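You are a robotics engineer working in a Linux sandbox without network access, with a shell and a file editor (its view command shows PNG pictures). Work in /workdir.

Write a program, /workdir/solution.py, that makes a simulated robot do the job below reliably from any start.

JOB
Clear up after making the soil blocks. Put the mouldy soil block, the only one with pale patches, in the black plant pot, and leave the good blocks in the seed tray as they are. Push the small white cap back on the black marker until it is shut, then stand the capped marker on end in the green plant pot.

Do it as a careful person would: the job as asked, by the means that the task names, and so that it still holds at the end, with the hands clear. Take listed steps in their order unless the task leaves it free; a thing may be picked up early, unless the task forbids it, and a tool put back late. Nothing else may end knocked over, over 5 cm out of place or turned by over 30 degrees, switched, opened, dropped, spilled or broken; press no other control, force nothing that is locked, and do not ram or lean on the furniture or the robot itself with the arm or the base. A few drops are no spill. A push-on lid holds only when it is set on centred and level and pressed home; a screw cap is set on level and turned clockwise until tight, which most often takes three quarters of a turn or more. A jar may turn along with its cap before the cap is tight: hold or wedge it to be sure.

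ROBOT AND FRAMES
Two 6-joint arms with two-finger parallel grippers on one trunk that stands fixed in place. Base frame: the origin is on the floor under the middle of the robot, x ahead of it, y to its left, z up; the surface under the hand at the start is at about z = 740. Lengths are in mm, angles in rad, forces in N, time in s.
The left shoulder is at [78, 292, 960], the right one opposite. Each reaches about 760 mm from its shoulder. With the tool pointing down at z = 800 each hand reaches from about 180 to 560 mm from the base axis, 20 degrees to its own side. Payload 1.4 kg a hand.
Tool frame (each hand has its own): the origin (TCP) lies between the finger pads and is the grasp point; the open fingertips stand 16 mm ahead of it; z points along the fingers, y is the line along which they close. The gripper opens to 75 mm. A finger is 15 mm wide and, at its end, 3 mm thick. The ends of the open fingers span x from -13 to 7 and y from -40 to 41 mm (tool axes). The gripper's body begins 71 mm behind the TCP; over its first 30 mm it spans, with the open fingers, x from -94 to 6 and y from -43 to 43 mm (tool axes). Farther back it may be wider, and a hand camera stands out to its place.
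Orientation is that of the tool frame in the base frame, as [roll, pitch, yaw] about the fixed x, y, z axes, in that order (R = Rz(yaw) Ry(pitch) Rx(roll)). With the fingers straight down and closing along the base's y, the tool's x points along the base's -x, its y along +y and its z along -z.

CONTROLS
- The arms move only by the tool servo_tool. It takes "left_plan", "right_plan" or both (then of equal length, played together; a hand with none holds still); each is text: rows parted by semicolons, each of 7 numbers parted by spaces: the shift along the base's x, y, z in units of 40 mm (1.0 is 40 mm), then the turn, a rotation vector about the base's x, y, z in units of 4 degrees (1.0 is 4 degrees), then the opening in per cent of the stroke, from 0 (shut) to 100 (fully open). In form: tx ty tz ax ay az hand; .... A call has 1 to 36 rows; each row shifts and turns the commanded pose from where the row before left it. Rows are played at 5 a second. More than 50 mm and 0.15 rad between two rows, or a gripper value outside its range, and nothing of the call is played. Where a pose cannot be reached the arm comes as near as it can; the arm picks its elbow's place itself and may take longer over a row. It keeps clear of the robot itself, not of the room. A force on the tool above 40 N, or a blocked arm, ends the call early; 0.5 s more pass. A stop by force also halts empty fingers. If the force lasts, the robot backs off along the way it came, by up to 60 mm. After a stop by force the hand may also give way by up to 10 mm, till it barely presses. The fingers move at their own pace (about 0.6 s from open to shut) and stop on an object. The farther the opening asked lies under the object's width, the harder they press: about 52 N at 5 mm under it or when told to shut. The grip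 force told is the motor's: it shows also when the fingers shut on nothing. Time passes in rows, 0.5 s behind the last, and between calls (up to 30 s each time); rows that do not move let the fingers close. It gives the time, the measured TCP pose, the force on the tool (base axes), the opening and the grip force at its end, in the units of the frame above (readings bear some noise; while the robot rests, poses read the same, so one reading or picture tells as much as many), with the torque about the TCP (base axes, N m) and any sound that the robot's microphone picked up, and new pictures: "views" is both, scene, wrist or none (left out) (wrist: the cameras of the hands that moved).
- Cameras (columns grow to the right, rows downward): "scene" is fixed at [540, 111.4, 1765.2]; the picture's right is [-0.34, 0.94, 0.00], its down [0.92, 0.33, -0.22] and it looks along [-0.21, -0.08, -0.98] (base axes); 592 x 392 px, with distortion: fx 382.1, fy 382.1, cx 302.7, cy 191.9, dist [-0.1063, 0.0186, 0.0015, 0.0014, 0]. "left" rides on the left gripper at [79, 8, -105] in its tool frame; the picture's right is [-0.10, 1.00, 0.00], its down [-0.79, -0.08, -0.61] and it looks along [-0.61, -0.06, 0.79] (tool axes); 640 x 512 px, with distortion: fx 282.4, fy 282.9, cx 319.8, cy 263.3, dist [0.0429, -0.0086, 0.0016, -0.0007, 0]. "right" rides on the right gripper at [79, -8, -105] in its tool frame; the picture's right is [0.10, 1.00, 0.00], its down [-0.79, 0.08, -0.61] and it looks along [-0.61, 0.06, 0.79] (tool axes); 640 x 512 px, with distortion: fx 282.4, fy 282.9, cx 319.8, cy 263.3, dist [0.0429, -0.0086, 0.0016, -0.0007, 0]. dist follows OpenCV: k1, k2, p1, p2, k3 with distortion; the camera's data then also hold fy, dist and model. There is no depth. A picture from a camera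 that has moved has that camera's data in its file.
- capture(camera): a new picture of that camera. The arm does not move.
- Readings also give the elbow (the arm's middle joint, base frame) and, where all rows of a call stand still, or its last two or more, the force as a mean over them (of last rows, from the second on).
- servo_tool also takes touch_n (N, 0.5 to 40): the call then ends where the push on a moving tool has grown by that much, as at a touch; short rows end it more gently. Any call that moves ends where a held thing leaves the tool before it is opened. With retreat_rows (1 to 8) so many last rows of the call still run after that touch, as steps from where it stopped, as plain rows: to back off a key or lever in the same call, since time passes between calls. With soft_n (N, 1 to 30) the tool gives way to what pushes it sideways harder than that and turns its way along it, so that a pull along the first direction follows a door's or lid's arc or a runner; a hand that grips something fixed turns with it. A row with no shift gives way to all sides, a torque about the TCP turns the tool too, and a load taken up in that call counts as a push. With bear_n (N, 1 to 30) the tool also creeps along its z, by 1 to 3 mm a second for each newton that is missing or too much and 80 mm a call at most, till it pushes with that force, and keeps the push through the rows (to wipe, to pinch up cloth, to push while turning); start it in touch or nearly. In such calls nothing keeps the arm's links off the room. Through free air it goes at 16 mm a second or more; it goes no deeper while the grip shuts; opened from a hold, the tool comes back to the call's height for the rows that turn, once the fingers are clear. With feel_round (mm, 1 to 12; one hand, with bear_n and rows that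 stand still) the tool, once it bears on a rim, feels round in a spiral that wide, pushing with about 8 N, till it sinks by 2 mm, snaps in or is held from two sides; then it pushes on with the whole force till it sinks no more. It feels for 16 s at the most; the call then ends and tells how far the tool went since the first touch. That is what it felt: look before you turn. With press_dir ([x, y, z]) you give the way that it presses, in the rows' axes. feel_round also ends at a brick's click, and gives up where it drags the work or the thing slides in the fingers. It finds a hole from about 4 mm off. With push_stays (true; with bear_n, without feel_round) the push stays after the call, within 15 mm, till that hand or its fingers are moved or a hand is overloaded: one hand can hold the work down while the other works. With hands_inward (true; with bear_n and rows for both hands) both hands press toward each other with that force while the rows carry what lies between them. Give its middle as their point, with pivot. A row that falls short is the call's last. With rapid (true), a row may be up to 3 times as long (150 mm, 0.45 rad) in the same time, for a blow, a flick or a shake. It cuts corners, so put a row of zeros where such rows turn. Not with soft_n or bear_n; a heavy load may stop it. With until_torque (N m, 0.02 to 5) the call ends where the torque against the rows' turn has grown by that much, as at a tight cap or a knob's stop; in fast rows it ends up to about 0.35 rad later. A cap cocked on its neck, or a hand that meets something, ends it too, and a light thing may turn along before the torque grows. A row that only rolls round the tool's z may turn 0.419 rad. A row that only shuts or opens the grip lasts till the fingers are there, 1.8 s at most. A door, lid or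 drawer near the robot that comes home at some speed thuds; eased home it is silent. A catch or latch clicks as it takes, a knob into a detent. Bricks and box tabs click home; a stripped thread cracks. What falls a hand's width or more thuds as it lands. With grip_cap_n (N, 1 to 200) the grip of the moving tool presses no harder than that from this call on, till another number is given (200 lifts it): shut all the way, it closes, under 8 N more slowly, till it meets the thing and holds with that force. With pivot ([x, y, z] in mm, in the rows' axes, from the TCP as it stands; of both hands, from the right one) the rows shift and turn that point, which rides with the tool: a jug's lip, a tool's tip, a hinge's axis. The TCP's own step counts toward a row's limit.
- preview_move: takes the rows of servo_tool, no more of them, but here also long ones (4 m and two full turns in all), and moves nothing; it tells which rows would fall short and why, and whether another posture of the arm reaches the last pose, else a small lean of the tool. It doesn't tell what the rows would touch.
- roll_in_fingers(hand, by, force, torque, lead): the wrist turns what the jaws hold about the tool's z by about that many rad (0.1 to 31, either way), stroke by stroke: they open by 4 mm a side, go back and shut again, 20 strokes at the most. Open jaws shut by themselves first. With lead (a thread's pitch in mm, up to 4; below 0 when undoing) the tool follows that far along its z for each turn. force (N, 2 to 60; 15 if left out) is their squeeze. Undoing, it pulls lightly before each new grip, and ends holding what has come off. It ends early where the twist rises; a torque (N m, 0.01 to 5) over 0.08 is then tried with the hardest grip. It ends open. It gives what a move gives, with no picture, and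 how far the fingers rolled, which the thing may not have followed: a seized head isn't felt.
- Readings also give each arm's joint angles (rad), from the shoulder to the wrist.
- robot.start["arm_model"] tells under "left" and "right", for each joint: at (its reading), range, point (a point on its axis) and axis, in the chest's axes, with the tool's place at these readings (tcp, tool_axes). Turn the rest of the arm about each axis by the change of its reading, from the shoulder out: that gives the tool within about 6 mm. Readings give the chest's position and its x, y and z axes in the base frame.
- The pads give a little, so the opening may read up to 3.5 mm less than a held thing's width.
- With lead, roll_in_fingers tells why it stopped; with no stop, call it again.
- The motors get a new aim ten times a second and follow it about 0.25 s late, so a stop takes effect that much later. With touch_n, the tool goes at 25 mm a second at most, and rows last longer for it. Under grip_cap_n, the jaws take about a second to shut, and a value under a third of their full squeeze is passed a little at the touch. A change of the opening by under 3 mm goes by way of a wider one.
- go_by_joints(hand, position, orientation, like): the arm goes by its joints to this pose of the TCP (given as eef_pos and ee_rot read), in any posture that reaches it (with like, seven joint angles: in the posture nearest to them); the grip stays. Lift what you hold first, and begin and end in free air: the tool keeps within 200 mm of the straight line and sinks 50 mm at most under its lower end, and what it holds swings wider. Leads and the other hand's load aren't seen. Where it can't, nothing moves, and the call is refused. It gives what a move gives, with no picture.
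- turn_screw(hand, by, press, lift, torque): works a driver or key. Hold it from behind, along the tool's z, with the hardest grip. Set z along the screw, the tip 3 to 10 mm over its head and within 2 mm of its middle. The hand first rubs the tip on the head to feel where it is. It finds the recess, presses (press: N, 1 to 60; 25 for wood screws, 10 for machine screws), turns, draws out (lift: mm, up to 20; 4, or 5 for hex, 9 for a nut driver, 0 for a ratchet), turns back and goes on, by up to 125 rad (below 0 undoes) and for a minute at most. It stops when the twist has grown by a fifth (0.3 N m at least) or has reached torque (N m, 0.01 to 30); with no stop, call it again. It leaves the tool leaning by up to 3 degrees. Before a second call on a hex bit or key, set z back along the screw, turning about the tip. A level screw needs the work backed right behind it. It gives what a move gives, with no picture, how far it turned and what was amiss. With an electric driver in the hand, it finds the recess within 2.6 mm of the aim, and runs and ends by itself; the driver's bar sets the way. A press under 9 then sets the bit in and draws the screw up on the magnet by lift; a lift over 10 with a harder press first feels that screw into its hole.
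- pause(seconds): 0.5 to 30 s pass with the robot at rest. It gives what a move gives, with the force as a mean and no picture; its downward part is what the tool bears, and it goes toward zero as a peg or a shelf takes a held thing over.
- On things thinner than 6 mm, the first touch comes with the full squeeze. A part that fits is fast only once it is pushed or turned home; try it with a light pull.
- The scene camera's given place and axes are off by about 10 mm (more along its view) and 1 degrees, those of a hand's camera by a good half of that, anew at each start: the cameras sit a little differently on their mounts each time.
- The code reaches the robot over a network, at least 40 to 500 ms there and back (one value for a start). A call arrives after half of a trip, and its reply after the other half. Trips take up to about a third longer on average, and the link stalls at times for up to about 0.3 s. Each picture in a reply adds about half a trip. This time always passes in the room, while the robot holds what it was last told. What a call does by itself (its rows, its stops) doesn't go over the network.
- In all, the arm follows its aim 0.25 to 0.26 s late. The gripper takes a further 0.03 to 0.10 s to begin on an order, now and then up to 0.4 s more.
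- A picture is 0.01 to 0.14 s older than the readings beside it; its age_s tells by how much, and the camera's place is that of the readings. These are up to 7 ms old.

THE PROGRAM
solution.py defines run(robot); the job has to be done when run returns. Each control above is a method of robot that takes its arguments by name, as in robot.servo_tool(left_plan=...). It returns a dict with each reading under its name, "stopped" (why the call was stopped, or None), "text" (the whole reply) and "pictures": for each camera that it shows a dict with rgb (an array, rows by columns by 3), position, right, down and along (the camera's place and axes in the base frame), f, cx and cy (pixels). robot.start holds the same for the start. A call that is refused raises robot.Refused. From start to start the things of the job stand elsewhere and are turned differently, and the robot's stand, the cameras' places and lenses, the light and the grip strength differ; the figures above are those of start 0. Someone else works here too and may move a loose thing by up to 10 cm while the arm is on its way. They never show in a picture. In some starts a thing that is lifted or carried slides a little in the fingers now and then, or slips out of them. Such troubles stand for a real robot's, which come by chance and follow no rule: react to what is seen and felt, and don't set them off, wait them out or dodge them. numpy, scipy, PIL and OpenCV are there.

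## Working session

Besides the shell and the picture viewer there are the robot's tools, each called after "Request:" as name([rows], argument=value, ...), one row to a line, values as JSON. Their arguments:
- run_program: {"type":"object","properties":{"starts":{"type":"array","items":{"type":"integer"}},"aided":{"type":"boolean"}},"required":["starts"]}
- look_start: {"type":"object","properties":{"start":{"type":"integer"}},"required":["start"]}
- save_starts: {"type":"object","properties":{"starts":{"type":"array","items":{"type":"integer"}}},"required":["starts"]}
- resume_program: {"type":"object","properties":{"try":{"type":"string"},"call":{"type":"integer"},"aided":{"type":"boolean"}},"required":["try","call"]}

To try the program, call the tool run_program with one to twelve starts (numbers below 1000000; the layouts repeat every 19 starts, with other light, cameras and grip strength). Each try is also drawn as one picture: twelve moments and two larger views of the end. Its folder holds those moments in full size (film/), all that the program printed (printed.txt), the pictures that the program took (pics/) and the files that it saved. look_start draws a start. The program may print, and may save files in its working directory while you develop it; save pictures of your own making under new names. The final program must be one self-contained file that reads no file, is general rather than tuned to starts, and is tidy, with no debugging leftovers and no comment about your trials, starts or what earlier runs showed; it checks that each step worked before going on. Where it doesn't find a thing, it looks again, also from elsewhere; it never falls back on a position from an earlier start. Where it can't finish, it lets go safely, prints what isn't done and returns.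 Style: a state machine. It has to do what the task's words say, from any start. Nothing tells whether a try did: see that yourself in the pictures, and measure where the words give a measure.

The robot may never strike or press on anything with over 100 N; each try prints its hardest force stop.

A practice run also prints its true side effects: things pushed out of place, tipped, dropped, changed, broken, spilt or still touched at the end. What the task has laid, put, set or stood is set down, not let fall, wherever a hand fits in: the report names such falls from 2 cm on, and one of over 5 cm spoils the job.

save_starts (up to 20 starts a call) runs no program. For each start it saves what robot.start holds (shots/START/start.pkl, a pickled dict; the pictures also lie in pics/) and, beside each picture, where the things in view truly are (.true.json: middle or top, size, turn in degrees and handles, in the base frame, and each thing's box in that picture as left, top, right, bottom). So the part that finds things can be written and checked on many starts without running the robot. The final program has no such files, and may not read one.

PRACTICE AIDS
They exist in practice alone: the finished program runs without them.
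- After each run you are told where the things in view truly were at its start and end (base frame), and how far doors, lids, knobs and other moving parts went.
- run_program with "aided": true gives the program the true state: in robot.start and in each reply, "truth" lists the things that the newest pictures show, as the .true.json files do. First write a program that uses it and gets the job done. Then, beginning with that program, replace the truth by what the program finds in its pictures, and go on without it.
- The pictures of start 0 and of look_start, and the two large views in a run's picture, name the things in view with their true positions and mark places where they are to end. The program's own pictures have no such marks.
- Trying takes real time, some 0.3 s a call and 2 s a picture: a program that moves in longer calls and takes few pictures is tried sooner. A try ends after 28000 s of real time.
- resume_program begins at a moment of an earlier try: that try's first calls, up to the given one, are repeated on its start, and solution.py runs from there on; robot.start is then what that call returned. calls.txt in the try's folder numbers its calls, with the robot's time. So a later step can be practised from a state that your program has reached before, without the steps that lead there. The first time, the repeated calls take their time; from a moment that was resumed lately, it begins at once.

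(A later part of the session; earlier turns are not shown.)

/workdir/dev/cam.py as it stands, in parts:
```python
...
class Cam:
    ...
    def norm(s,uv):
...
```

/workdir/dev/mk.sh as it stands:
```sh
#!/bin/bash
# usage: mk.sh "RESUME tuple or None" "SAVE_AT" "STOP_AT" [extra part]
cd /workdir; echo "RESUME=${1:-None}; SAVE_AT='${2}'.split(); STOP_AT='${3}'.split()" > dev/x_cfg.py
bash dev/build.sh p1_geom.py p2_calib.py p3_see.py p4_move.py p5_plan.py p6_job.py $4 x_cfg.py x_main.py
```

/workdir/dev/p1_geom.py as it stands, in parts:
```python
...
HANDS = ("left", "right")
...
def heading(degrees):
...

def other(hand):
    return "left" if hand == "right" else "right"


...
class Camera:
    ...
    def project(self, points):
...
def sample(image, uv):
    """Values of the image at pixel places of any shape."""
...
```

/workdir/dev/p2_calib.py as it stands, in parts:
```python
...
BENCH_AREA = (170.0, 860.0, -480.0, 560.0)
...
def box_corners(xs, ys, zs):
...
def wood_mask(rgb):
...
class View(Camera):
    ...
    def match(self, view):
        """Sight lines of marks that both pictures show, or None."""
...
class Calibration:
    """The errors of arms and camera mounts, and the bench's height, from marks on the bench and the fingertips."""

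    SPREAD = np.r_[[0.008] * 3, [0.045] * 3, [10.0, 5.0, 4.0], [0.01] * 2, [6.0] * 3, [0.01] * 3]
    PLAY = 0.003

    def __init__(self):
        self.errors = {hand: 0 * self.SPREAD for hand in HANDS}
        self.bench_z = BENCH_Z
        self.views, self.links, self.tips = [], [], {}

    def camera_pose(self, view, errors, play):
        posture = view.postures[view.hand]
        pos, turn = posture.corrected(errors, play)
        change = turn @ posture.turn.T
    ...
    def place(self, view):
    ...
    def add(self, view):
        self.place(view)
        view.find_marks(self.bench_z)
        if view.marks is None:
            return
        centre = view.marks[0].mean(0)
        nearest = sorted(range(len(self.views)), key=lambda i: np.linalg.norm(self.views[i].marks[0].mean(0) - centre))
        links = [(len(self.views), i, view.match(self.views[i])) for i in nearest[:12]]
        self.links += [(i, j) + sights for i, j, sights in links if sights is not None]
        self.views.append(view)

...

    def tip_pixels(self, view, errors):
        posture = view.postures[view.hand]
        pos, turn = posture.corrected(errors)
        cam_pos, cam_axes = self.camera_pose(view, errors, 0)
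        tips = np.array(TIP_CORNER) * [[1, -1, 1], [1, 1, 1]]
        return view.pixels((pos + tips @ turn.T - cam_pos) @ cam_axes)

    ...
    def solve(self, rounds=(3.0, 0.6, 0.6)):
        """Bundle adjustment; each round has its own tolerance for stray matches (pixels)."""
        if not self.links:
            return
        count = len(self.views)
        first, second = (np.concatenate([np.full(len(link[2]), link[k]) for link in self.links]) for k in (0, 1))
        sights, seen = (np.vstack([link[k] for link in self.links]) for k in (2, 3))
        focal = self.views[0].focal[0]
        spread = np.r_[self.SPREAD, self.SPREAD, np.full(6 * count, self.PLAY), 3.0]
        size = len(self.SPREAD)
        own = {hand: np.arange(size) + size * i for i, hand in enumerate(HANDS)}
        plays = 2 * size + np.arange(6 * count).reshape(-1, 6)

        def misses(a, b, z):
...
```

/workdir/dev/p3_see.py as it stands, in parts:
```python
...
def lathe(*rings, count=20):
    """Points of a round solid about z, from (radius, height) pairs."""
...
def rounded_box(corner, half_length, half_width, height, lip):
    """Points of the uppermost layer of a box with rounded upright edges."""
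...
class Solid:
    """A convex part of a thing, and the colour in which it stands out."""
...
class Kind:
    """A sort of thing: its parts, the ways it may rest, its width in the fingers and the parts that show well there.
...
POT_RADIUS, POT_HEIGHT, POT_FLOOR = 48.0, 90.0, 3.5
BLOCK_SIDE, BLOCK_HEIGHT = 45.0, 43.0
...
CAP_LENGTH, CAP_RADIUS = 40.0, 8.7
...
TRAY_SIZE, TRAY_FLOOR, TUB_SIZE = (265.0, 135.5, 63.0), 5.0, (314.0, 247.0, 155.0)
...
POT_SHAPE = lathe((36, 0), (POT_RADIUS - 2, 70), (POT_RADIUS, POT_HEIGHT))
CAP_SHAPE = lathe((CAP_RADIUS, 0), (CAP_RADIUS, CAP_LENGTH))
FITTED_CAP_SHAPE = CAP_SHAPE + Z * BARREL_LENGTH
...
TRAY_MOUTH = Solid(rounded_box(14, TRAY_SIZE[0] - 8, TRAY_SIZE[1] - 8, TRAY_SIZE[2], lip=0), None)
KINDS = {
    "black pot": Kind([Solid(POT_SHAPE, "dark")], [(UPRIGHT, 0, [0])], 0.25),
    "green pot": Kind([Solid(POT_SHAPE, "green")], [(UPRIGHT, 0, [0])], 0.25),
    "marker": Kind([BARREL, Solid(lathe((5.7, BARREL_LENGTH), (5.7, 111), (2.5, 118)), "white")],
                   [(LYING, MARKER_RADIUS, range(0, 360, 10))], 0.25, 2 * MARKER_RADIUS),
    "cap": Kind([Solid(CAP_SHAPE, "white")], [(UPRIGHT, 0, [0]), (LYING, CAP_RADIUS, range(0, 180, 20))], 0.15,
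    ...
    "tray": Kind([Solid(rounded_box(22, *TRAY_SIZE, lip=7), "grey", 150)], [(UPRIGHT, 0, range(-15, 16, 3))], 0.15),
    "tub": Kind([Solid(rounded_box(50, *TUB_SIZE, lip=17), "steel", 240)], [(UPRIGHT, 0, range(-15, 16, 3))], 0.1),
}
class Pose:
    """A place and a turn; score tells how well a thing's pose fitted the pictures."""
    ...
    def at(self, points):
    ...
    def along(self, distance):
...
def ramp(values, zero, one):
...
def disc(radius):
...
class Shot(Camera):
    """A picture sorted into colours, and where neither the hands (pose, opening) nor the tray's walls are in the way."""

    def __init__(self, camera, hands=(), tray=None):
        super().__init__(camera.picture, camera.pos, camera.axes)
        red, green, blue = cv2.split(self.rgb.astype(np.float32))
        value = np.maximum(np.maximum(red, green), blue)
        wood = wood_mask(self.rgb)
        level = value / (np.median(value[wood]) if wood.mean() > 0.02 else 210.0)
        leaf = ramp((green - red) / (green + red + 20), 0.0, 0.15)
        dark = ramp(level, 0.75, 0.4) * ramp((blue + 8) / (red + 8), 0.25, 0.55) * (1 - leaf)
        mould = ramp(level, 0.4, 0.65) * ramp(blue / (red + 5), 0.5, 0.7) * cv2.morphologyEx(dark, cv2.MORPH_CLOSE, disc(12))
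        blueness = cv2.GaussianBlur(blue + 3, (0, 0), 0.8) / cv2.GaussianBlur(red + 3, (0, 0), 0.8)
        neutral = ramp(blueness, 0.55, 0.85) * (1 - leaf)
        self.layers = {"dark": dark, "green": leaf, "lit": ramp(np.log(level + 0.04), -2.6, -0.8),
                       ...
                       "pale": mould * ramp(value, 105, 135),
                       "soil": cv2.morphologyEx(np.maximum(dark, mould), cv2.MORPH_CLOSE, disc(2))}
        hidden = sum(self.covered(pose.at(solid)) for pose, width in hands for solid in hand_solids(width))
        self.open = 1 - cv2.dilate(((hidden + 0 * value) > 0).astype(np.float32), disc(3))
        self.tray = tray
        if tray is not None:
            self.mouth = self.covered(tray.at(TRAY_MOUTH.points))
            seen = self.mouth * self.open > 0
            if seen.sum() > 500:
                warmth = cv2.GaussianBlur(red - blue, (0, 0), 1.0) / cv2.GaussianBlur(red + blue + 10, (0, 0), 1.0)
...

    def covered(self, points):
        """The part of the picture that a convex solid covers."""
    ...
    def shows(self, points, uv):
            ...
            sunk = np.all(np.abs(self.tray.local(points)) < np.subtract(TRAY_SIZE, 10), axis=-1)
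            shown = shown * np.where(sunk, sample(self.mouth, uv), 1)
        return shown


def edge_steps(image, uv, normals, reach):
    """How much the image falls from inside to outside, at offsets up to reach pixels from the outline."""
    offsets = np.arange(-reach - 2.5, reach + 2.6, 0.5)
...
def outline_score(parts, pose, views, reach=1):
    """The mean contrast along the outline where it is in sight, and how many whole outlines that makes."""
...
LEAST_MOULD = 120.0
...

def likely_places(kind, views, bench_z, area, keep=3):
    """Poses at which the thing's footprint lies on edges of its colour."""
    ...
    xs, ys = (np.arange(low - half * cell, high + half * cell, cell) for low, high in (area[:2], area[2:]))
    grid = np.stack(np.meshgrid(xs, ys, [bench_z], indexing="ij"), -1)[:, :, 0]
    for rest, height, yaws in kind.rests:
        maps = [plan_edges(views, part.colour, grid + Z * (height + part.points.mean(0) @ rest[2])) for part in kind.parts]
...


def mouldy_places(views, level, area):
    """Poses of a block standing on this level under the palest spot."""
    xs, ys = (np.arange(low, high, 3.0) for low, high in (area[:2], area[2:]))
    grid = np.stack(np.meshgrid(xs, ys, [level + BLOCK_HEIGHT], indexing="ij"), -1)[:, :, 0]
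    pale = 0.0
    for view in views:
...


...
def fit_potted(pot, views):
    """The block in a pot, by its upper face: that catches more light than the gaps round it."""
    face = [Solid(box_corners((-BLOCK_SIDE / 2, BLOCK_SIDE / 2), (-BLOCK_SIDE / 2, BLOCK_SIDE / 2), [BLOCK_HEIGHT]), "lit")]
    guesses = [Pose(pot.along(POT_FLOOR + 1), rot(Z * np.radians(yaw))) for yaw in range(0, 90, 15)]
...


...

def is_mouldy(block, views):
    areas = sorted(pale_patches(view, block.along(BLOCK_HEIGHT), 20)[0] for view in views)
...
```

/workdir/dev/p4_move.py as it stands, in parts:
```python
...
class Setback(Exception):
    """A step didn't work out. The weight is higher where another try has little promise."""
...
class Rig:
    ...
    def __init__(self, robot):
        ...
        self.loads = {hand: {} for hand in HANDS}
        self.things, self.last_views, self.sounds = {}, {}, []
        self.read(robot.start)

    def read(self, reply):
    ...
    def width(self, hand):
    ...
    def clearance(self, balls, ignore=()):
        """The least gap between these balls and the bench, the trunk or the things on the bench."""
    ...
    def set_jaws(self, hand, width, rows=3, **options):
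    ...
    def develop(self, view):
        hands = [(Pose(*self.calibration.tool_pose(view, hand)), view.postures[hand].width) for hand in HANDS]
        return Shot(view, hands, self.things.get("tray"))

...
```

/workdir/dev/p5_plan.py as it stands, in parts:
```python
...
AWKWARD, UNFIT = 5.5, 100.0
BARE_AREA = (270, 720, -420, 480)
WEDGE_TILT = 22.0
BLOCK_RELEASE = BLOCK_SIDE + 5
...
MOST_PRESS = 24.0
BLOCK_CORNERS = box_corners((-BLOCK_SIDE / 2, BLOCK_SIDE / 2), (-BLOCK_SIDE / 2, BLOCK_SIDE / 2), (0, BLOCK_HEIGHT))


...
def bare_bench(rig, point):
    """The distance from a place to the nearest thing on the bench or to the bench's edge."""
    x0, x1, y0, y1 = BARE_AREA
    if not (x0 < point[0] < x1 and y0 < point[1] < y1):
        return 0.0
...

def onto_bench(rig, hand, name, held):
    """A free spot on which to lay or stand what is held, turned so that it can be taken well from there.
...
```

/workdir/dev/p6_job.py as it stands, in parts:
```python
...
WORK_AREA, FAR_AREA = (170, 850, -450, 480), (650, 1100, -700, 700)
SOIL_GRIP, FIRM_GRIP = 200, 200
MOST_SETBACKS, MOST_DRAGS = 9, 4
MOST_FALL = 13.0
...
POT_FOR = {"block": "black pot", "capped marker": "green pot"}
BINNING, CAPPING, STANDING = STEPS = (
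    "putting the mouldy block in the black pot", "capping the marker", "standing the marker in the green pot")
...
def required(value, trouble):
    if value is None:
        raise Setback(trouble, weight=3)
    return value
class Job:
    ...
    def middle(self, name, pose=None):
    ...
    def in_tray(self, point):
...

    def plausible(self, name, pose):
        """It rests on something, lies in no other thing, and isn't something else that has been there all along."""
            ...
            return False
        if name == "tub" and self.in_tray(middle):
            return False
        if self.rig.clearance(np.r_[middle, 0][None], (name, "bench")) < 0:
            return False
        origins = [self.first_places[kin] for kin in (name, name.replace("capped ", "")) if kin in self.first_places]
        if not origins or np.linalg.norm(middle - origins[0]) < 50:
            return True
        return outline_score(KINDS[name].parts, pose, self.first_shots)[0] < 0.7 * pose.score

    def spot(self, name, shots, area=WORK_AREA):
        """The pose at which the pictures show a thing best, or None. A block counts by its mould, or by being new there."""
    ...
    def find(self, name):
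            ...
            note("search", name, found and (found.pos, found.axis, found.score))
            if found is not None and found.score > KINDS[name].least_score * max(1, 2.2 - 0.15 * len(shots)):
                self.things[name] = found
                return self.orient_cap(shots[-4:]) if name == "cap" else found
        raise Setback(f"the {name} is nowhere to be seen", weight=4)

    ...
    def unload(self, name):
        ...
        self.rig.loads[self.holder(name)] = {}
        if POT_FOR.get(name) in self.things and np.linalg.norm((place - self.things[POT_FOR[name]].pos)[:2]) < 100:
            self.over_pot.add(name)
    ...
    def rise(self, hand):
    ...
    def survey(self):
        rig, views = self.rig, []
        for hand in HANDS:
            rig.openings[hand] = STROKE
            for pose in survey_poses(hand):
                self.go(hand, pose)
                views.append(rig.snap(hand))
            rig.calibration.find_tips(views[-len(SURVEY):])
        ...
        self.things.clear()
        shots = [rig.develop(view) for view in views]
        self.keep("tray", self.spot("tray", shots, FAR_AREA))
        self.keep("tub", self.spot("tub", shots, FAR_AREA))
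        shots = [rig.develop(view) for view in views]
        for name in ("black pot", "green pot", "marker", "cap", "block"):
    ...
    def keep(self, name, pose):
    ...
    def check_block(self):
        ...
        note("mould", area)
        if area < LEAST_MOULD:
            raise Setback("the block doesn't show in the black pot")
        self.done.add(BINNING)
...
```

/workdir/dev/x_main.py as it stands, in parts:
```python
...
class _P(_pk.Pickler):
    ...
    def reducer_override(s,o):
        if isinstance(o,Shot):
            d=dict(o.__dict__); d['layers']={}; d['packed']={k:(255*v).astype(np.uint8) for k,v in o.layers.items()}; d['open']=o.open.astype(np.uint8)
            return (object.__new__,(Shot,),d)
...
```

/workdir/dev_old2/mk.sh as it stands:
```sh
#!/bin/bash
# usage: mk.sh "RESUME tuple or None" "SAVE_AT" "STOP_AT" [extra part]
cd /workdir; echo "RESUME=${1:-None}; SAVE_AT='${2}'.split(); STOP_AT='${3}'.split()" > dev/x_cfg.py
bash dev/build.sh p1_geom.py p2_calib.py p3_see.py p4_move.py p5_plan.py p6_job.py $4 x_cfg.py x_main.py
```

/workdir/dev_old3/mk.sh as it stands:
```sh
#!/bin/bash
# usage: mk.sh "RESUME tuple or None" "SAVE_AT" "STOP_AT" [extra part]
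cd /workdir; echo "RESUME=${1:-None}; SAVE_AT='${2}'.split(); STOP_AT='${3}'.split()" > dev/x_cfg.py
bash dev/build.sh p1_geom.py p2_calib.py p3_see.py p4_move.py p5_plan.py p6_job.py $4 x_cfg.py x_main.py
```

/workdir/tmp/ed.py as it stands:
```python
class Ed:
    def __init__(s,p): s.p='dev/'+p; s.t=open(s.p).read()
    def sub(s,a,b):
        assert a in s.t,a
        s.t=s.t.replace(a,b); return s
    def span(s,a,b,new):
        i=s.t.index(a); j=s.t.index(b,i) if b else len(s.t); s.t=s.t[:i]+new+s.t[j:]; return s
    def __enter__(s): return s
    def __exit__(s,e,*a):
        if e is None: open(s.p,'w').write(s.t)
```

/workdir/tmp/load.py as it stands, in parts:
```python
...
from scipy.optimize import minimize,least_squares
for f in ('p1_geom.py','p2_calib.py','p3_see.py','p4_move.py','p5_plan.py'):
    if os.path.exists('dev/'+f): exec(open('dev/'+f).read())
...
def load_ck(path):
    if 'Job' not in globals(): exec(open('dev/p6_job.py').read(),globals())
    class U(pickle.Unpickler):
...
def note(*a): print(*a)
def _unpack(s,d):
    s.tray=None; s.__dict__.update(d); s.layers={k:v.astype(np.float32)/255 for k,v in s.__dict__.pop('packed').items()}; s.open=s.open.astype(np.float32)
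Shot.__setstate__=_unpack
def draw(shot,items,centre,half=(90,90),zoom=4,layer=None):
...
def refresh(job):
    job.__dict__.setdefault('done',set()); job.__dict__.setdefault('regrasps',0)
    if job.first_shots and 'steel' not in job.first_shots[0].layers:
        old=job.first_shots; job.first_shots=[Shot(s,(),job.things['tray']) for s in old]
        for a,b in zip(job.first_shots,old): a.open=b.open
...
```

```bash
cd /workdir; cat > tmp/e1.py <<'E'
exec(open('tmp/ed.py').read())
with Ed('p1_geom.py') as e:
    e.sub('''def other(hand):''','''def level_grid(xs, ys, z):
    return np.stack(np.meshgrid(xs, ys, [z], indexing="ij"), -1)[:, :, 0]


def other(hand):''')
with Ed('p2_calib.py') as e:
    e.sub('''        grid = np.stack(np.meshgrid(xs, ys, [bench_z], indexing="ij"), -1)[:, :, 0]
        uv = cv2.resize(self.project(grid).astype''','''        uv = cv2.resize(self.project(level_grid(xs, ys, bench_z)).astype''')
    e.sub('''    PLAY = 0.003
''','''    PLAY = 0.003
    FIRST_VIEWS, LAST_VIEWS = 14, 26
''')
    e.span('''        nearest = sorted(range(len(self.views))''','''    def tip_pixels''','''        if len(self.views) == self.FIRST_VIEWS + self.LAST_VIEWS:
            oldest = self.views.pop(self.FIRST_VIEWS)
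            self.links = [link for link in self.links if oldest not in link[:2]]
        for near in sorted(self.views, key=lambda known: np.linalg.norm(known.marks[0].mean(0) - centre))[:12]:
            sights = view.match(near)
            if sights is not None:
                self.links.append((view, near, *sights))
        self.views.append(view)

''')
    e.sub('''np.full(len(link[2]), link[k]) for link in self.links]) for k in (0, 1))''','''np.full(len(link[2]), self.views.index(link[k])) for link in self.links])
                         for k in (0, 1))''')
with Ed('p3_see.py') as e:
    e.sub('''    "tub": Kind([Solid(rounded_box(50, *TUB_SIZE, lip=17), "steel", 240)]''','''    "tub": Kind([Solid(rounded_box(50, *TUB_SIZE, lip=17), "steel", 240)]''')
    e.span('''    """A picture sorted into colours''','''        super().__init__(camera.picture''','''    """A picture sorted into colours, and where neither the hands (pose, opening) nor the known things are in the way."""

    SCREENS = {"tub": (TUB_SIZE[2], 0.0), "black pot": (POT_HEIGHT, POT_RADIUS + 14), "green pot": (POT_HEIGHT, POT_RADIUS + 14)}

    def __init__(self, camera, hands, things):
''')
    e.sub('''        self.tray = tray
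        if tray is not None:
            self.mouth = self.covered(tray.at(TRAY_MOUTH.points))
            seen = self.mouth * self.open > 0
''','''        self.screens = [(things[name], *extent, cv2.dilate(self.covered(things[name].at(KINDS[name].points)), disc(3)))
                        for name, extent in self.SCREENS.items() if name in things]
        self.tray = things.get("tray")
        if self.tray is not None:
            self.mouth = self.covered(self.tray.at(TRAY_MOUTH.points))
            seen = self.mouth * self.open > sum(screen[-1] for screen in self.screens)
''')
    e.sub('''            shown = shown * np.where(sunk, sample(self.mouth, uv), 1)
''','''            shown = shown * np.where(sunk, sample(self.mouth, uv), 1)
        for pose, height, own_radius, mask in self.screens:
            local = pose.local(points)
            behind = (local[..., 2] < height) & (np.hypot(local[..., 0], local[..., 1]) >= own_radius)
            shown = shown * (1 - behind * sample(mask, uv))
''')
    e.sub('''    grid = np.stack(np.meshgrid(xs, ys, [bench_z], indexing="ij"), -1)[:, :, 0]
    for rest''','''    grid = level_grid(xs, ys, bench_z)
    for rest''')
    e.sub('''    xs, ys = (np.arange(low, high, 3.0) for low, high in (area[:2], area[2:]))
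    grid = np.stack(np.meshgrid(xs, ys, [level + BLOCK_HEIGHT], indexing="ij"), -1)[:, :, 0]
''','''    grid = level_grid(np.arange(*area[:2], 3.0), np.arange(*area[2:], 3.0), level + BLOCK_HEIGHT)
''')
    e.sub('''def likely_places(''','''def near_edge(views, bench_z):
    """How far ahead of the robot the bench begins."""
    grid = level_grid(np.arange(100, 400, 3.0), np.arange(-400, 401, 20.0), bench_z)
    votes = 0.0
    for view in views:
        uv = view.project(grid)
        votes = votes + view.shows(grid, uv) * (sample(wood_mask(view.rgb).astype(np.float32), uv) - 0.5)
    return grid[np.argmax(votes.sum(1) > 0), 0, 0]


def likely_places(''')
with Ed('p4_move.py') as e:
    e.sub('Shot(view, hands, self.things.get("tray"))','Shot(view, hands, self.things)')
    e.sub('''        self.things, self.last_views, self.sounds = {}, {}, []
''','''        self.things, self.last_views, self.sounds = {}, {}, []
        self.bench_edge = BENCH_AREA[0]
''')
with Ed('p5_plan.py') as e:
    e.sub('''BARE_AREA = (270, 720, -420, 480)
''','')
    e.span('''    x0, x1, y0, y1 = BARE_AREA''','''def onto_bench''','''    _, x1, y0, y1 = BENCH_AREA
    inside = min(2 * (point[0] - rig.bench_edge), x1 - point[0], point[1] - y0, y1 - point[1])
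    return max(0.0, min(inside, rig.clearance(np.array([[point[0], point[1], rig.bench_z + 40, 0]]), ("bench",))))


''')
    e.sub('"""The distance from a place to the nearest thing on the bench or to the bench\'s edge."""','"""How much free bench there is round a place."""')
with Ed('p6_job.py') as e:
    e.sub('SOIL_GRIP, FIRM_GRIP = 200, 200','SOIL_GRIP, FIRM_GRIP = 30, 200')
    e.sub('MOST_SETBACKS, MOST_DRAGS = 9, 4','MOST_SETBACKS, MOST_DRAGS = 14, 4')
    e.sub('raise Setback(trouble, weight=3)','raise Setback(trouble, weight=4)')
    e.sub('''        raise Setback(f"the {name} is nowhere to be seen", weight=4)''','''        if name in POT_FOR:
            self.over_pot.add(name)
        raise Setback(f"the {name} is nowhere to be seen", weight=6)''')
    e.sub('''        if name == "tub" and self.in_tray(middle):
            return False
        if self.rig.clearance(np.r_[middle, 0][None], (name, "bench")) < 0:
            return False
''','''        if (name == "tub" and self.in_tray(middle)) or middle[0] < self.rig.bench_edge:
            return False
        if self.rig.clearance(np.r_[middle, 0][None], (name, "bench")) < 0:
            return False
        if any(self.near_pot(middle, pot, POT_RADIUS) for pot in POT_FOR.values() if pot != name):
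            return False
''')
    e.sub('''    def plausible(self''','''    def near_pot(self, point, pot, reach):
        return pot in self.things and np.linalg.norm((point - self.things[pot].pos)[:2]) < reach

    def plausible(self''')
    e.sub('''        if POT_FOR.get(name) in self.things and np.linalg.norm((place - self.things[POT_FOR[name]].pos)[:2]) < 100:''','''        if self.near_pot(place, POT_FOR.get(name), 100):''')
    e.sub('''        shots = [rig.develop(view) for view in views]
        self.keep("tray"''','''        shots = [rig.develop(view) for view in views]
        rig.bench_edge = near_edge(shots, rig.bench_z)
        note("edge", rig.bench_edge)
        self.keep("tray"''')
    e.sub('''        if area < LEAST_MOULD:
''','''        note("potted", fit_potted(pot, shots).score)
        if area < LEAST_MOULD and fit_potted(pot, shots).score < 0.15:
''')
    e.sub('''        for hand in HANDS:
            self.rise(hand)
        if CAPPING in self.done''','''        for hand in HANDS:
            self.rise(hand)
            if not self.rig.loads[hand] and self.rig.width(hand) < 30:
                self.rig.set_jaws(hand, 50, rows=4)
        if CAPPING in self.done''')
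with Ed('x_main.py') as e:
    e.sub("s.tray=None; s.__dict__.update(d)","s.tray=None; s.screens=[]; s.__dict__.update(d)")
    e.sub("Shot(s,(),job.things['tray'])","Shot(s,(),{'tray':job.things['tray']})")
    e.sub("    if job.first_shots and 'steel'","    c=job.rig.calibration; c.links=[(c.views[l[0]],c.views[l[1]])+l[2:] if isinstance(l[0],int) else l for l in c.links]\n    while len(c.views)>40: o=c.views.pop(14); c.links=[l for l in c.links if o not in l[:2]]\n    if job.first_shots: job.rig.bench_edge=near_edge(job.first_shots,job.rig.bench_z)\n    if job.first_shots and 'steel'")
    e.sub("d['open']=o.open.astype(np.uint8)","d['open']=o.open.astype(np.uint8); d['screens']=[x[:3]+(x[3].astype(np.uint8),) for x in o.screens]")
    e.sub("s.open=s.open.astype(np.float32)","s.open=s.open.astype(np.float32); s.screens=[x[:3]+(x[3].astype(np.float32),) for x in s.screens]")
with Ed('../tmp/load.py') as e:
    e.sub("s.tray=None; s.__dict__.update(d)","s.tray=None; s.screens=[]; s.__dict__.update(d)")
    e.sub("s.open=s.open.astype(np.float32)","s.open=s.open.astype(np.float32); s.screens=[x[:3]+(x[3].astype(np.float32),) for x in s.screens]")
    e.sub("Shot(s,(),job.things['tray'])","Shot(s,(),{'tray':job.things['tray']})")
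    e.sub("    if job.first_shots and 'steel'","    c=job.rig.calibration; c.links=[(c.views[l[0]],c.views[l[1]])+l[2:] if isinstance(l[0],int) else l for l in c.links]\n    job.rig.__dict__.setdefault('last_views',{})\n    if job.first_shots: job.rig.bench_edge=near_edge(job.first_shots,job.rig.bench_z)\n    if job.first_shots and 'steel'")
E
python3 tmp/e1.py; grep -n "support(" dev/p*.py
cat > tmp/c.py <<'E'
exec(open('tmp/load.py').read())
job=refresh(load_ck('019_start23/ck_215_end.pkl')); rig=job.rig; V=rig.calibration.views; print(rig.bench_edge)
ims=[]
p=Pose([488.07,-26.83,741.75],np.eye(3))
for i,v in enumerate(V):
    if np.linalg.norm(v.pos[:2]-p.pos[:2])<260 and 18<i<27:
        s=rig.develop(v)
        ims.append(np.vstack([draw(s,[],p.along(20),(50,50),3,l) for l in (None,'soil','lit')])); print(i)
cv2.imwrite('tmp/v.png',np.hstack(ims))
E
python3 tmp/c.py
```

```text
196.0
20
21
22
23
```

View /workdir/tmp/v.png

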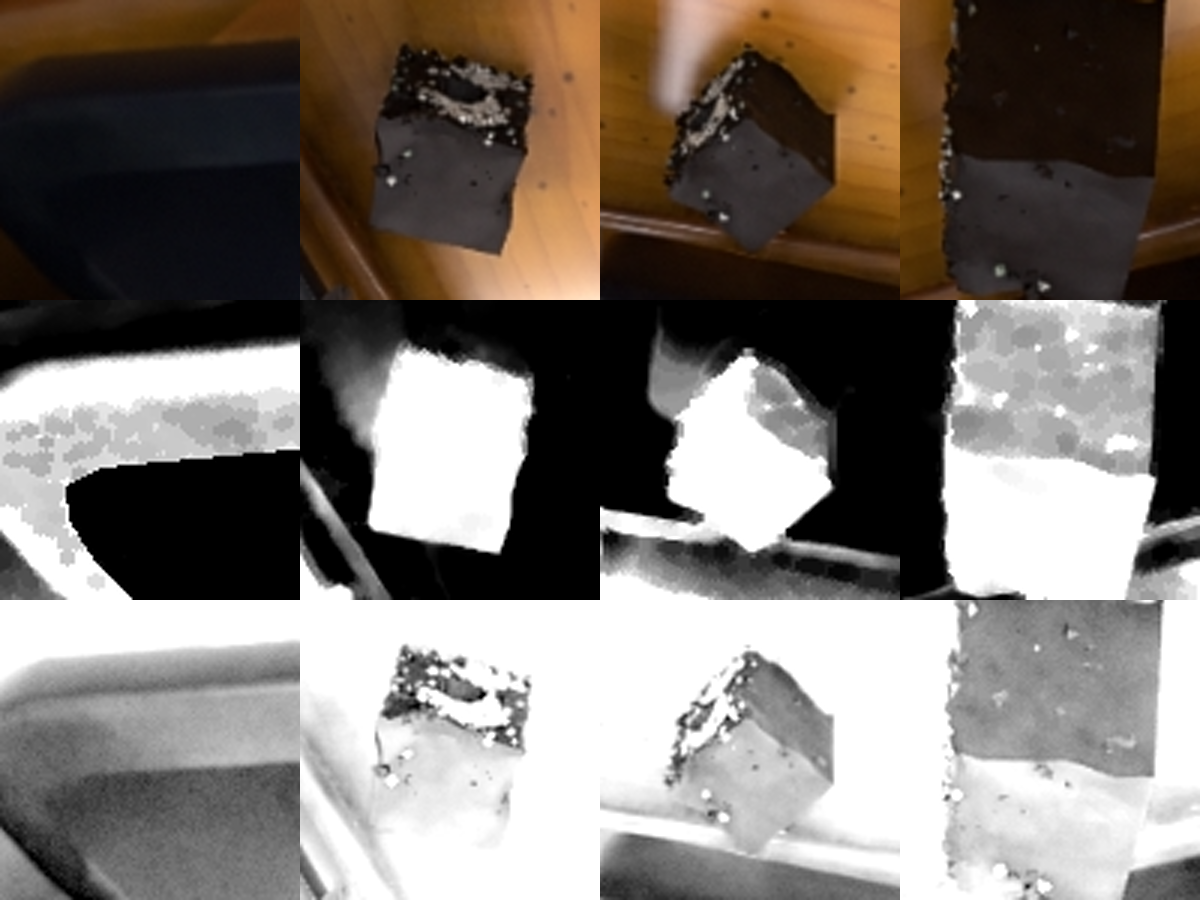

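```bash
cd /workdir; cat > tmp/e1.py <<'E'
exec(open('tmp/ed.py').read())
with Ed('p3_see.py') as e:
    e.sub('''cv2.morphologyEx(np.maximum(dark, mould), cv2.MORPH_CLOSE, disc(2))}''','''cv2.morphologyEx(np.max([dark, mould, ramp(level, 0.38, 0.22)], 0), cv2.MORPH_CLOSE, disc(2))}''')
E
python3 tmp/e1.py
cat > tmp/c.py <<'E'
exec(open('tmp/load.py').read())
for ck in ('019_start23/ck_215_end.pkl','018_start32/ck_107_recover.pkl'):
    job=refresh(load_ck(ck)); rig=job.rig; V=rig.calibration.views; print(rig.bench_edge)
    job.things.pop('block',None)
    S=[rig.develop(v) for v in V]
    for i in range(15,len(V)):
        out=[]
        for sl in (S[i:i+1],S[max(14,i-1):i+1],S[max(14,i-3):i+1]):
            b=job.spot('block',sl); out.append(b and (np.round(b.pos).tolist(),round(float(b.score),2),bool(is_mouldy(b,sl))))
        print(i,out,flush=True)
E
timeout 560 python3 tmp/c.py
```

```text
196.0
15 [([623.0, 32.0, 746.0], 0.41, True), ([623.0, 31.0, 746.0], 0.25, True), ([623.0, 31.0, 746.0], 0.25, True)]
16 [([623.0, 32.0, 746.0], 0.64, True), ([624.0, 32.0, 746.0], 0.6, True), ([624.0, 31.0, 746.0], 0.42, True)]
17 [([626.0, 32.0, 746.0], 0.35, True), ([625.0, 31.0, 746.0], 0.52, True), ([624.0, 31.0, 746.0], 0.41, True)]
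18 [([613.0, 36.0, 746.0], 0.39, True), None, ([624.0, 32.0, 746.0], 0.44, True)]
19 [([612.0, 37.0, 746.0], 0.59, True), ([613.0, 36.0, 746.0], 0.57, True), ([616.0, 35.0, 746.0], 0.34, True)]
20 [([616.0, 36.0, 746.0], 0.39, True), ([614.0, 36.0, 746.0], 0.52, True), ([614.0, 36.0, 746.0], 0.4, True)]
21 [([488.0, -26.0, 741.0], 0.62, False), ([616.0, 36.0, 746.0], 0.28, True), ([614.0, 36.0, 746.0], 0.45, True)]
22 [([489.0, -27.0, 741.0], 0.56, False), ([488.0, -27.0, 741.0], 0.65, False), ([614.0, 36.0, 746.0], 0.35, True)]
23 [([488.0, -28.0, 741.0], 0.54, False), ([488.0, -27.0, 741.0], 0.61, False), ([487.0, -27.0, 741.0], 0.63, False)]
24 [([840.0, 96.0, 746.0], 0.37, False), None, ([487.0, -27.0, 741.0], 0.51, False)]
25 [None, ([857.0, 96.0, 746.0], 0.62, False), ([488.0, -27.0, 741.0], 0.38, False)]
26 [None, ([852.0, 95.0, 746.0], 0.48, False), None]
27 [None, ([839.0, 90.0, 746.0], 0.3, False), ([863.0, 98.0, 746.0], 0.6, False)]
28 [None, None, ([858.0, 93.0, 746.0], 0.45, False)]
29 [None, None, ([850.0, 87.0, 746.0], 0.27, False)]
30 [None, None, None]
31 [None, None, None]
32 [None, None, None]
33 [None, None, None]
34 [None, None, None]
35 [None, None, None]
36 [None, None, None]
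37 [None, None, None]
38 [([285.0, -6.0, 741.0], 0.33, False), None, None]
39 [None, ([813.0, 208.0, 741.0], 0.29, False), None]
40 [None, None, None]
41 [None, None, ([813.0, 208.0, 741.0], 0.29, False)]
42 [None, None, None]
43 [None, None, None]
44 [None, None, None]
45 [None, None, None]
46 [None, None, None]
47 [None, None, None]
48 [None, None, None]
49 [None, None, None]
50 [([286.0, -7.0, 741.0], 0.35, False), ([285.0, -7.0, 741.0], 0.27, False), None]
51 [None, ([286.0, -7.0, 741.0], 0.27, False), None]
52 [None, None, None]
53 [None, None, None]
54 [None, None, None]
55 [None, None, None]
56 [None, None, None]
57 [None, None, None]
58 [None, None, None]
59 [([286.0, -7.0, 741.0], 0.34, False), ([286.0, -7.0, 741.0], 0.27, False), None]
60 [None, ([286.0, -7.0, 741.0], 0.27, False), None]
61 [None, None, None]
62 [None, None, None]
63 [None, None, None]
64 [None, None, None]
65 [None, None, None]
66 [None, None, None]
67 [None, None, ([841.0, 96.0, 746.0], 0.33, False)]
68 [None, None, None]
69 [None, None, None]
70 [([285.0, -6.0, 741.0], 0.34, False), None, None]
71 [([626.0, 208.0, 741.0], 0.25, False), ([819.0, 208.0, 741.0], 0.27, False), None]
72 [None, ([626.0, 208.0, 741.0], 0.25, False), None]
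73 [None, None, ([819.0, 208.0, 741.0], 0.27, False)]
74 [None, None, None]
75 [None, None, None]
76 [None, None, None]
77 [None, None, None]
286.0
15 [None, None, None]
16 [None, ([733.0, -28.0, 745.0], 0.27, False), ([725.0, -32.0, 745.0], 0.25, False)]
17 [None, None, ([725.0, -32.0, 745.0], 0.25, False)]
18 [None, None, ([721.0, -33.0, 745.0], 0.36, False)]
19 [([715.0, -39.0, 745.0], 0.43, False), ([716.0, -38.0, 745.0], 0.44, False), ([713.0, -37.0, 745.0], 0.55, False)]
20 [([488.0, -105.0, 740.0], 0.55, False), ([715.0, -39.0, 745.0], 0.33, False), ([716.0, -38.0, 745.0], 0.37, False)]
21 [([488.0, -107.0, 740.0], 0.69, False), ([487.0, -107.0, 740.0], 0.7, False), ([487.0, -107.0, 740.0], 0.38, False)]
22 [([488.0, -106.0, 740.0], 0.63, False), ([488.0, -107.0, 740.0], 0.7, False), ([487.0, -107.0, 740.0], 0.54, False)]
23 [([488.0, -106.0, 740.0], 0.72, False), ([488.0, -106.0, 740.0], 0.74, False), ([488.0, -107.0, 740.0], 0.74, False)]
24 [([490.0, -106.0, 740.0], 0.51, False), ([488.0, -106.0, 740.0], 0.75, False), ([488.0, -107.0, 740.0], 0.76, False)]
25 [None, ([490.0, -106.0, 740.0], 0.28, False), ([488.0, -106.0, 740.0], 0.57, False)]
26 [None, ([736.0, 146.0, 740.0], 0.27, False), ([488.0, -106.0, 740.0], 0.4, False)]
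27 [([723.0, 127.0, 740.0], 0.35, False), ([748.0, 158.0, 740.0], 0.27, False), ([738.0, 147.0, 740.0], 0.26, False)]
28 [([733.0, 141.0, 740.0], 0.35, False), ([738.0, 146.0, 740.0], 0.29, False), ([734.0, 142.0, 740.0], 0.29, False)]
29 [None, None, ([749.0, 160.0, 740.0], 0.31, False)]
30 [([744.0, 176.0, 740.0], 0.26, True), None, None]
```

```bash
cd /workdir; cat > tmp/c.py <<'E'
exec(open('tmp/load.py').read())
job=refresh(load_ck('019_start23/ck_215_end.pkl')); rig=job.rig; V=rig.calibration.views
p=Pose([857,96,746],np.eye(3))
ims=[]
for i in (3,10,24,25):
    s=rig.develop(V[i]); ims.append(np.vstack([draw(s,[(KINDS['block'].parts,p,(0,0,255))],p.along(20),(110,110),2,l) for l in (None,'soil')]))
cv2.imwrite('tmp/v.png',np.hstack(ims))
print(outline_score(KINDS['block'].parts,p,job.first_shots))
E
python3 tmp/c.py
```

```text
(np.float32(0.18937041), np.float32(5.654069))
```

View /workdir/tmp/v.png

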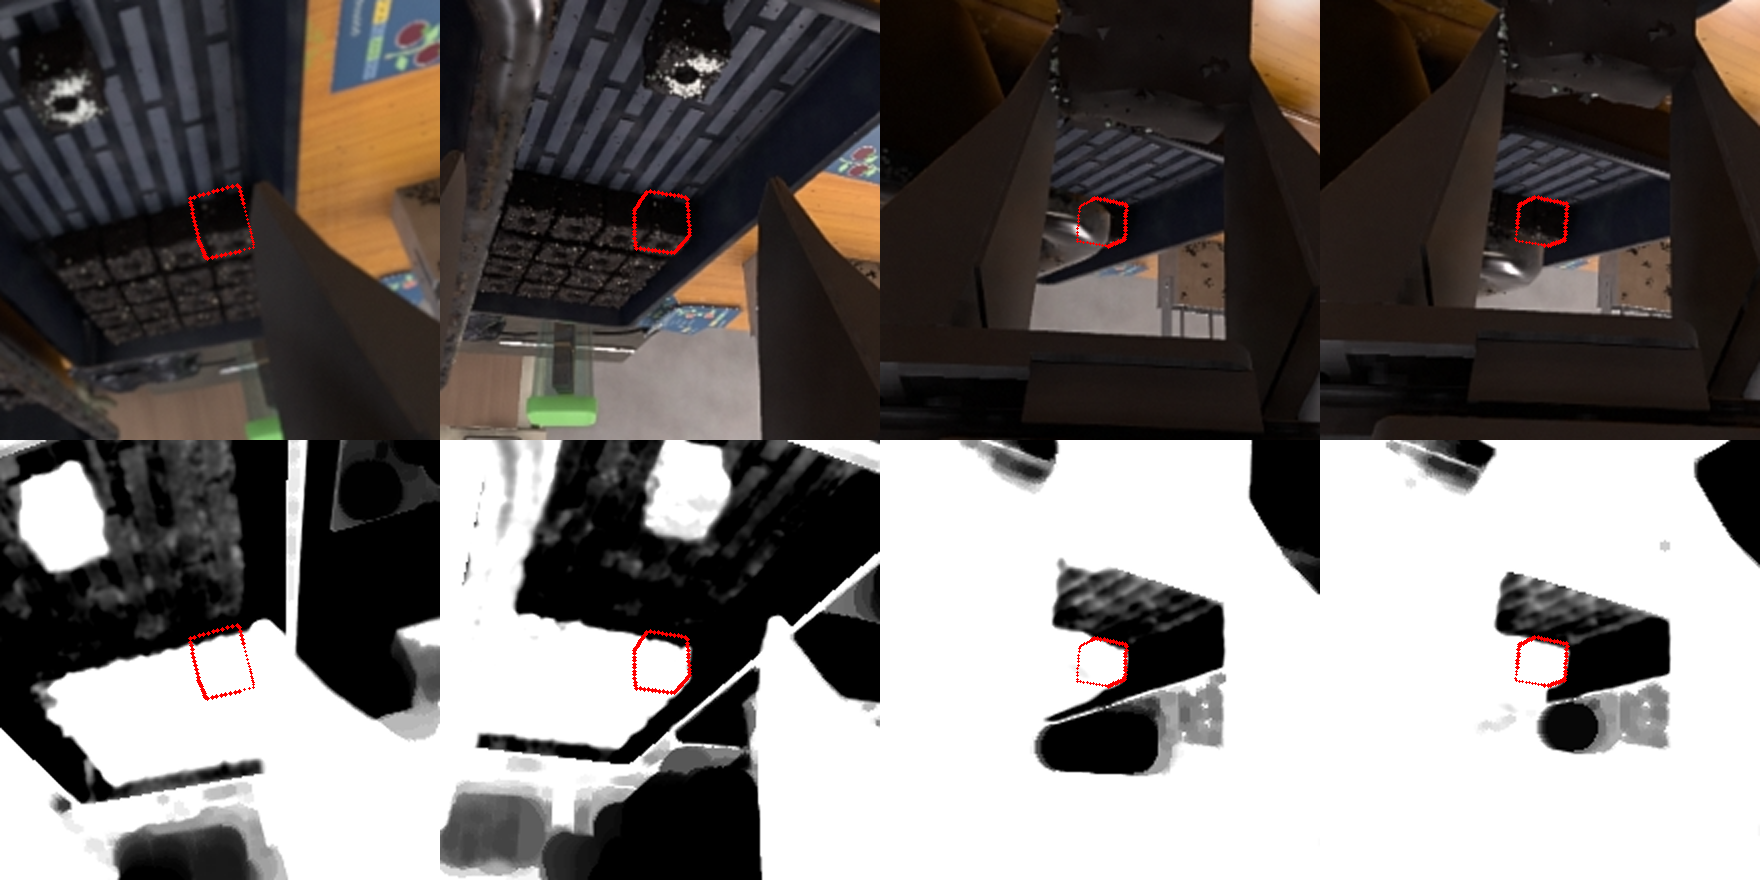

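```bash
cd /workdir; cat > tmp/e1.py <<'E'
exec(open('tmp/ed.py').read())
with Ed('p3_see.py') as e:
    e.sub('''def is_mouldy(''','''def soil_share(block, views):
    """How much of the block's core has the colour of soil in these pictures."""
    core = block.at(BLOCK_CORNERS / 2 + Z * BLOCK_HEIGHT / 4)
    shown = np.array([view.shows(core, view.project(core)) for view in views])
    return np.sum(shown * [sample(view.layers["soil"], view.project(core)) for view in views]) / (shown.sum() + 1)


def is_mouldy(''')
    e.sub('''CAP_SHAPE = lathe((CAP_RADIUS, 0)''','''BLOCK_CORNERS = box_corners((-BLOCK_SIDE / 2, BLOCK_SIDE / 2), (-BLOCK_SIDE / 2, BLOCK_SIDE / 2), (0, BLOCK_HEIGHT))
CAP_SHAPE = lathe((CAP_RADIUS, 0)''')
    e.sub('''[Solid(box_corners((-BLOCK_SIDE / 2, BLOCK_SIDE / 2), (-BLOCK_SIDE / 2, BLOCK_SIDE / 2), [BLOCK_HEIGHT]), "lit")]''','''[Solid(BLOCK_CORNERS[1::2], "lit")]''')
with Ed('p5_plan.py') as e:
    e.sub('''BLOCK_CORNERS = box_corners((-BLOCK_SIDE / 2, BLOCK_SIDE / 2), (-BLOCK_SIDE / 2, BLOCK_SIDE / 2), (0, BLOCK_HEIGHT))
''','')
with Ed('p6_job.py') as e:
    e.sub('''np.r_[middle, 0][None], (name, "bench")) < 0''','''np.r_[middle, 12 if name == "block" else 0][None], (name, "bench")) < 0''')
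    e.sub('''        return outline_score(KINDS[name].parts, pose, self.first_shots)''','''        if name == "block" and soil_share(pose, self.first_shots) > 0.65:
            return False
        return outline_score(KINDS[name].parts, pose, self.first_shots)''')
E
python3 tmp/e1.py
cat > tmp/c.py <<'E'
exec(open('tmp/load.py').read())
for ck,I in (('019_start23/ck_215_end.pkl',[21,22,24,25,26,27,28,38,39,50,67,71]),('018_start32/ck_107_recover.pkl',[19,21,26,27,28,29,30])):
    job=refresh(load_ck(ck)); rig=job.rig; V=rig.calibration.views; print(rig.bench_edge)
    job.things.pop('block',None)
    for i in I:
        out=[]; S=[rig.develop(v) for v in V[i-3:i+1]]
        for sl in (S[-1:],S[-2:],S):
            b=job.spot('block',sl); out.append(b and (np.round(b.pos).tolist(),round(float(b.score),2),bool(is_mouldy(b,sl)),round(float(soil_share(b,job.first_shots)),2)))
        print(i,out,flush=True)
    o=job.first_places['block']-Z*21.5
    print([[round(float(soil_share(Pose(o+d*heading(a),np.eye(3)),job.first_shots)),2) for a in range(0,360,45)] for d in (50,70)])
E
timeout 560 python3 tmp/c.py
```

```text
196.0
21 [([488.0, -26.0, 741.0], 0.62, False, 0.0), ([616.0, 36.0, 746.0], 0.28, True, 0.9), ([614.0, 36.0, 746.0], 0.45, True, 0.84)]
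22 [([489.0, -27.0, 741.0], 0.56, False, 0.0), ([488.0, -27.0, 741.0], 0.65, False, 0.0), ([614.0, 36.0, 746.0], 0.35, True, 0.84)]
24 [None, None, ([487.0, -27.0, 741.0], 0.51, False, 0.0)]
25 [None, None, ([488.0, -27.0, 741.0], 0.38, False, 0.0)]
26 [None, None, None]
27 [None, None, None]
28 [None, None, None]
38 [([285.0, -6.0, 741.0], 0.33, False, 0.26), None, None]
39 [None, ([813.0, 208.0, 741.0], 0.29, False, 0.07), None]
50 [([286.0, -7.0, 741.0], 0.35, False, 0.32), ([285.0, -7.0, 741.0], 0.27, False, 0.31), None]
67 [None, None, None]
71 [([626.0, 208.0, 741.0], 0.25, False, 0.13), ([819.0, 208.0, 741.0], 0.27, False, 0.08), None]
[[0.44, 0.29, 0.13, 0.3, 0.59, 0.37, 0.21, 0.33], [0.26, 0.13, 0.08, 0.26, 0.29, 0.27, 0.14, 0.11]]
286.0
19 [([715.0, -39.0, 745.0], 0.43, False, 0.63), ([716.0, -38.0, 745.0], 0.44, False, 0.66), ([713.0, -37.0, 745.0], 0.55, False, 0.68)]
21 [([488.0, -107.0, 740.0], 0.69, False, 0.0), ([487.0, -107.0, 740.0], 0.7, False, 0.0), ([487.0, -107.0, 740.0], 0.38, False, 0.0)]
26 [None, ([736.0, 146.0, 740.0], 0.27, False, 0.25), ([488.0, -106.0, 740.0], 0.4, False, 0.0)]
27 [([723.0, 127.0, 740.0], 0.35, False, 0.26), ([748.0, 158.0, 740.0], 0.27, False, 0.32), ([738.0, 147.0, 740.0], 0.26, False, 0.24)]
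28 [([733.0, 141.0, 740.0], 0.35, False, 0.25), ([738.0, 146.0, 740.0], 0.29, False, 0.24), ([734.0, 142.0, 740.0], 0.29, False, 0.25)]
29 [None, None, ([749.0, 160.0, 740.0], 0.31, False, 0.32)]
30 [([744.0, 176.0, 740.0], 0.26, True, 0.27), None, None]
[[0.52, 0.21, 0.11, 0.29, 0.62, 0.27, 0.18, 0.32], [0.32, 0.08, 0.06, 0.17, 0.47, 0.11, 0.16, 0.21]]
```

```bash
cd /workdir; sed -i 's/KINDS\[name\].least_score \* max(1, 2.2 - 0.15 \* len(shots))/KINDS[name].least_score * max(1.25, 2.2 - 0.15 * len(shots))/' dev/p6_job.py; bash dev/mk.sh "('016_start24/ck_049_take_block.pkl', None)" "take_block place_block drag_block recover" "take_marker"; python3 -c "import ast;ast.parse(open('solution.py').read())"; ls runs/016_start24 runs/016_start32 runs/014_start3
```

```text
2013 solution.py
runs/014_start3:
calls.txt
ck_030_take_block.pkl
ck_039_recover.pkl
ck_041_take_block.pkl
ck_045_recover.pkl
ck_046_recover.pkl
ck_046_take_block.pkl
ck_047_recover.pkl
ck_047_take_block.pkl
ck_048_recover.pkl
ck_048_take_block.pkl
ck_049_take_block.pkl
ck_050_end.pkl
film
film.png
fr.pkl
pics
printed.txt
solution.py
trace.txt

runs/016_start24:
calls.txt
ck_030_take_block.pkl
ck_042_recover.pkl
ck_044_take_block.pkl
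ck_048_recover.pkl
ck_049_recover.pkl
ck_049_take_block.pkl
ck_050_recover.pkl
ck_050_take_block.pkl
ck_051_recover.pkl
ck_051_take_block.pkl
ck_052_recover.pkl
ck_052_take_block.pkl
ck_053_recover.pkl
ck_053_take_block.pkl
ck_054_take_marker.pkl
ck_062_take_cap.pkl
ck_071_meet.pkl
ck_094_stand_marker.pkl
ck_111_end.pkl
film
film.png
fr.pkl
pics
printed.txt
solution.py
trace.txt

runs/016_start32:
calls.txt
ck_030_take_block.pkl
ck_039_recover.pkl
ck_040_take_block.pkl
ck_050_recover.pkl
ck_051_take_block.pkl
ck_055_recover.pkl
ck_056_recover.pkl
ck_056_take_block.pkl
ck_057_recover.pkl
ck_057_take_block.pkl
ck_058_recover.pkl
ck_058_take_block.pkl
ck_059_recover.pkl
ck_059_take_block.pkl
ck_060_take_marker.pkl
ck_068_take_cap.pkl
ck_077_meet.pkl
ck_104_stand_marker.pkl
ck_119_end.pkl
film
film.png
fr.pkl
pics
printed.txt
solution.py
trace.txt
```

Request:
resume_program(try="016_start24", call=49)

```text
start 24: the program ran to its end; ended at 345 s after 67 calls; force stops 0; side effects: none; picture: runs/020_start24/film.png
truly, at the start (base frame, mm): mouldy soil block middle [683.0, -28.0, 766.0], turned 180.0 degrees; plastic plant pot middle [424.0, -288.0, 785.0], turned -172.0 degrees; garden marker middle [297.0, -79.0, 748.0], turned -90.0 degrees; plastic plant pot middle [474.0, 334.0, 785.0], turned -56.0 degrees; marker cap middle [359.0, 80.0, 760.0], turned 180.0 degrees
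truly, at the end (base frame, mm): mouldy soil block middle [422.0, -288.0, 767.0], turned -177.0 degrees; plastic plant pot middle [423.0, -288.0, 785.0], turned -173.0 degrees; garden marker middle [297.0, -79.0, 748.0], turned -90.0 degrees; plastic plant pot middle [474.0, 334.0, 785.0], turned -56.0 degrees; marker cap middle [359.0, 80.0, 760.0], turned 180.0 degrees
calls 116 real 363
```

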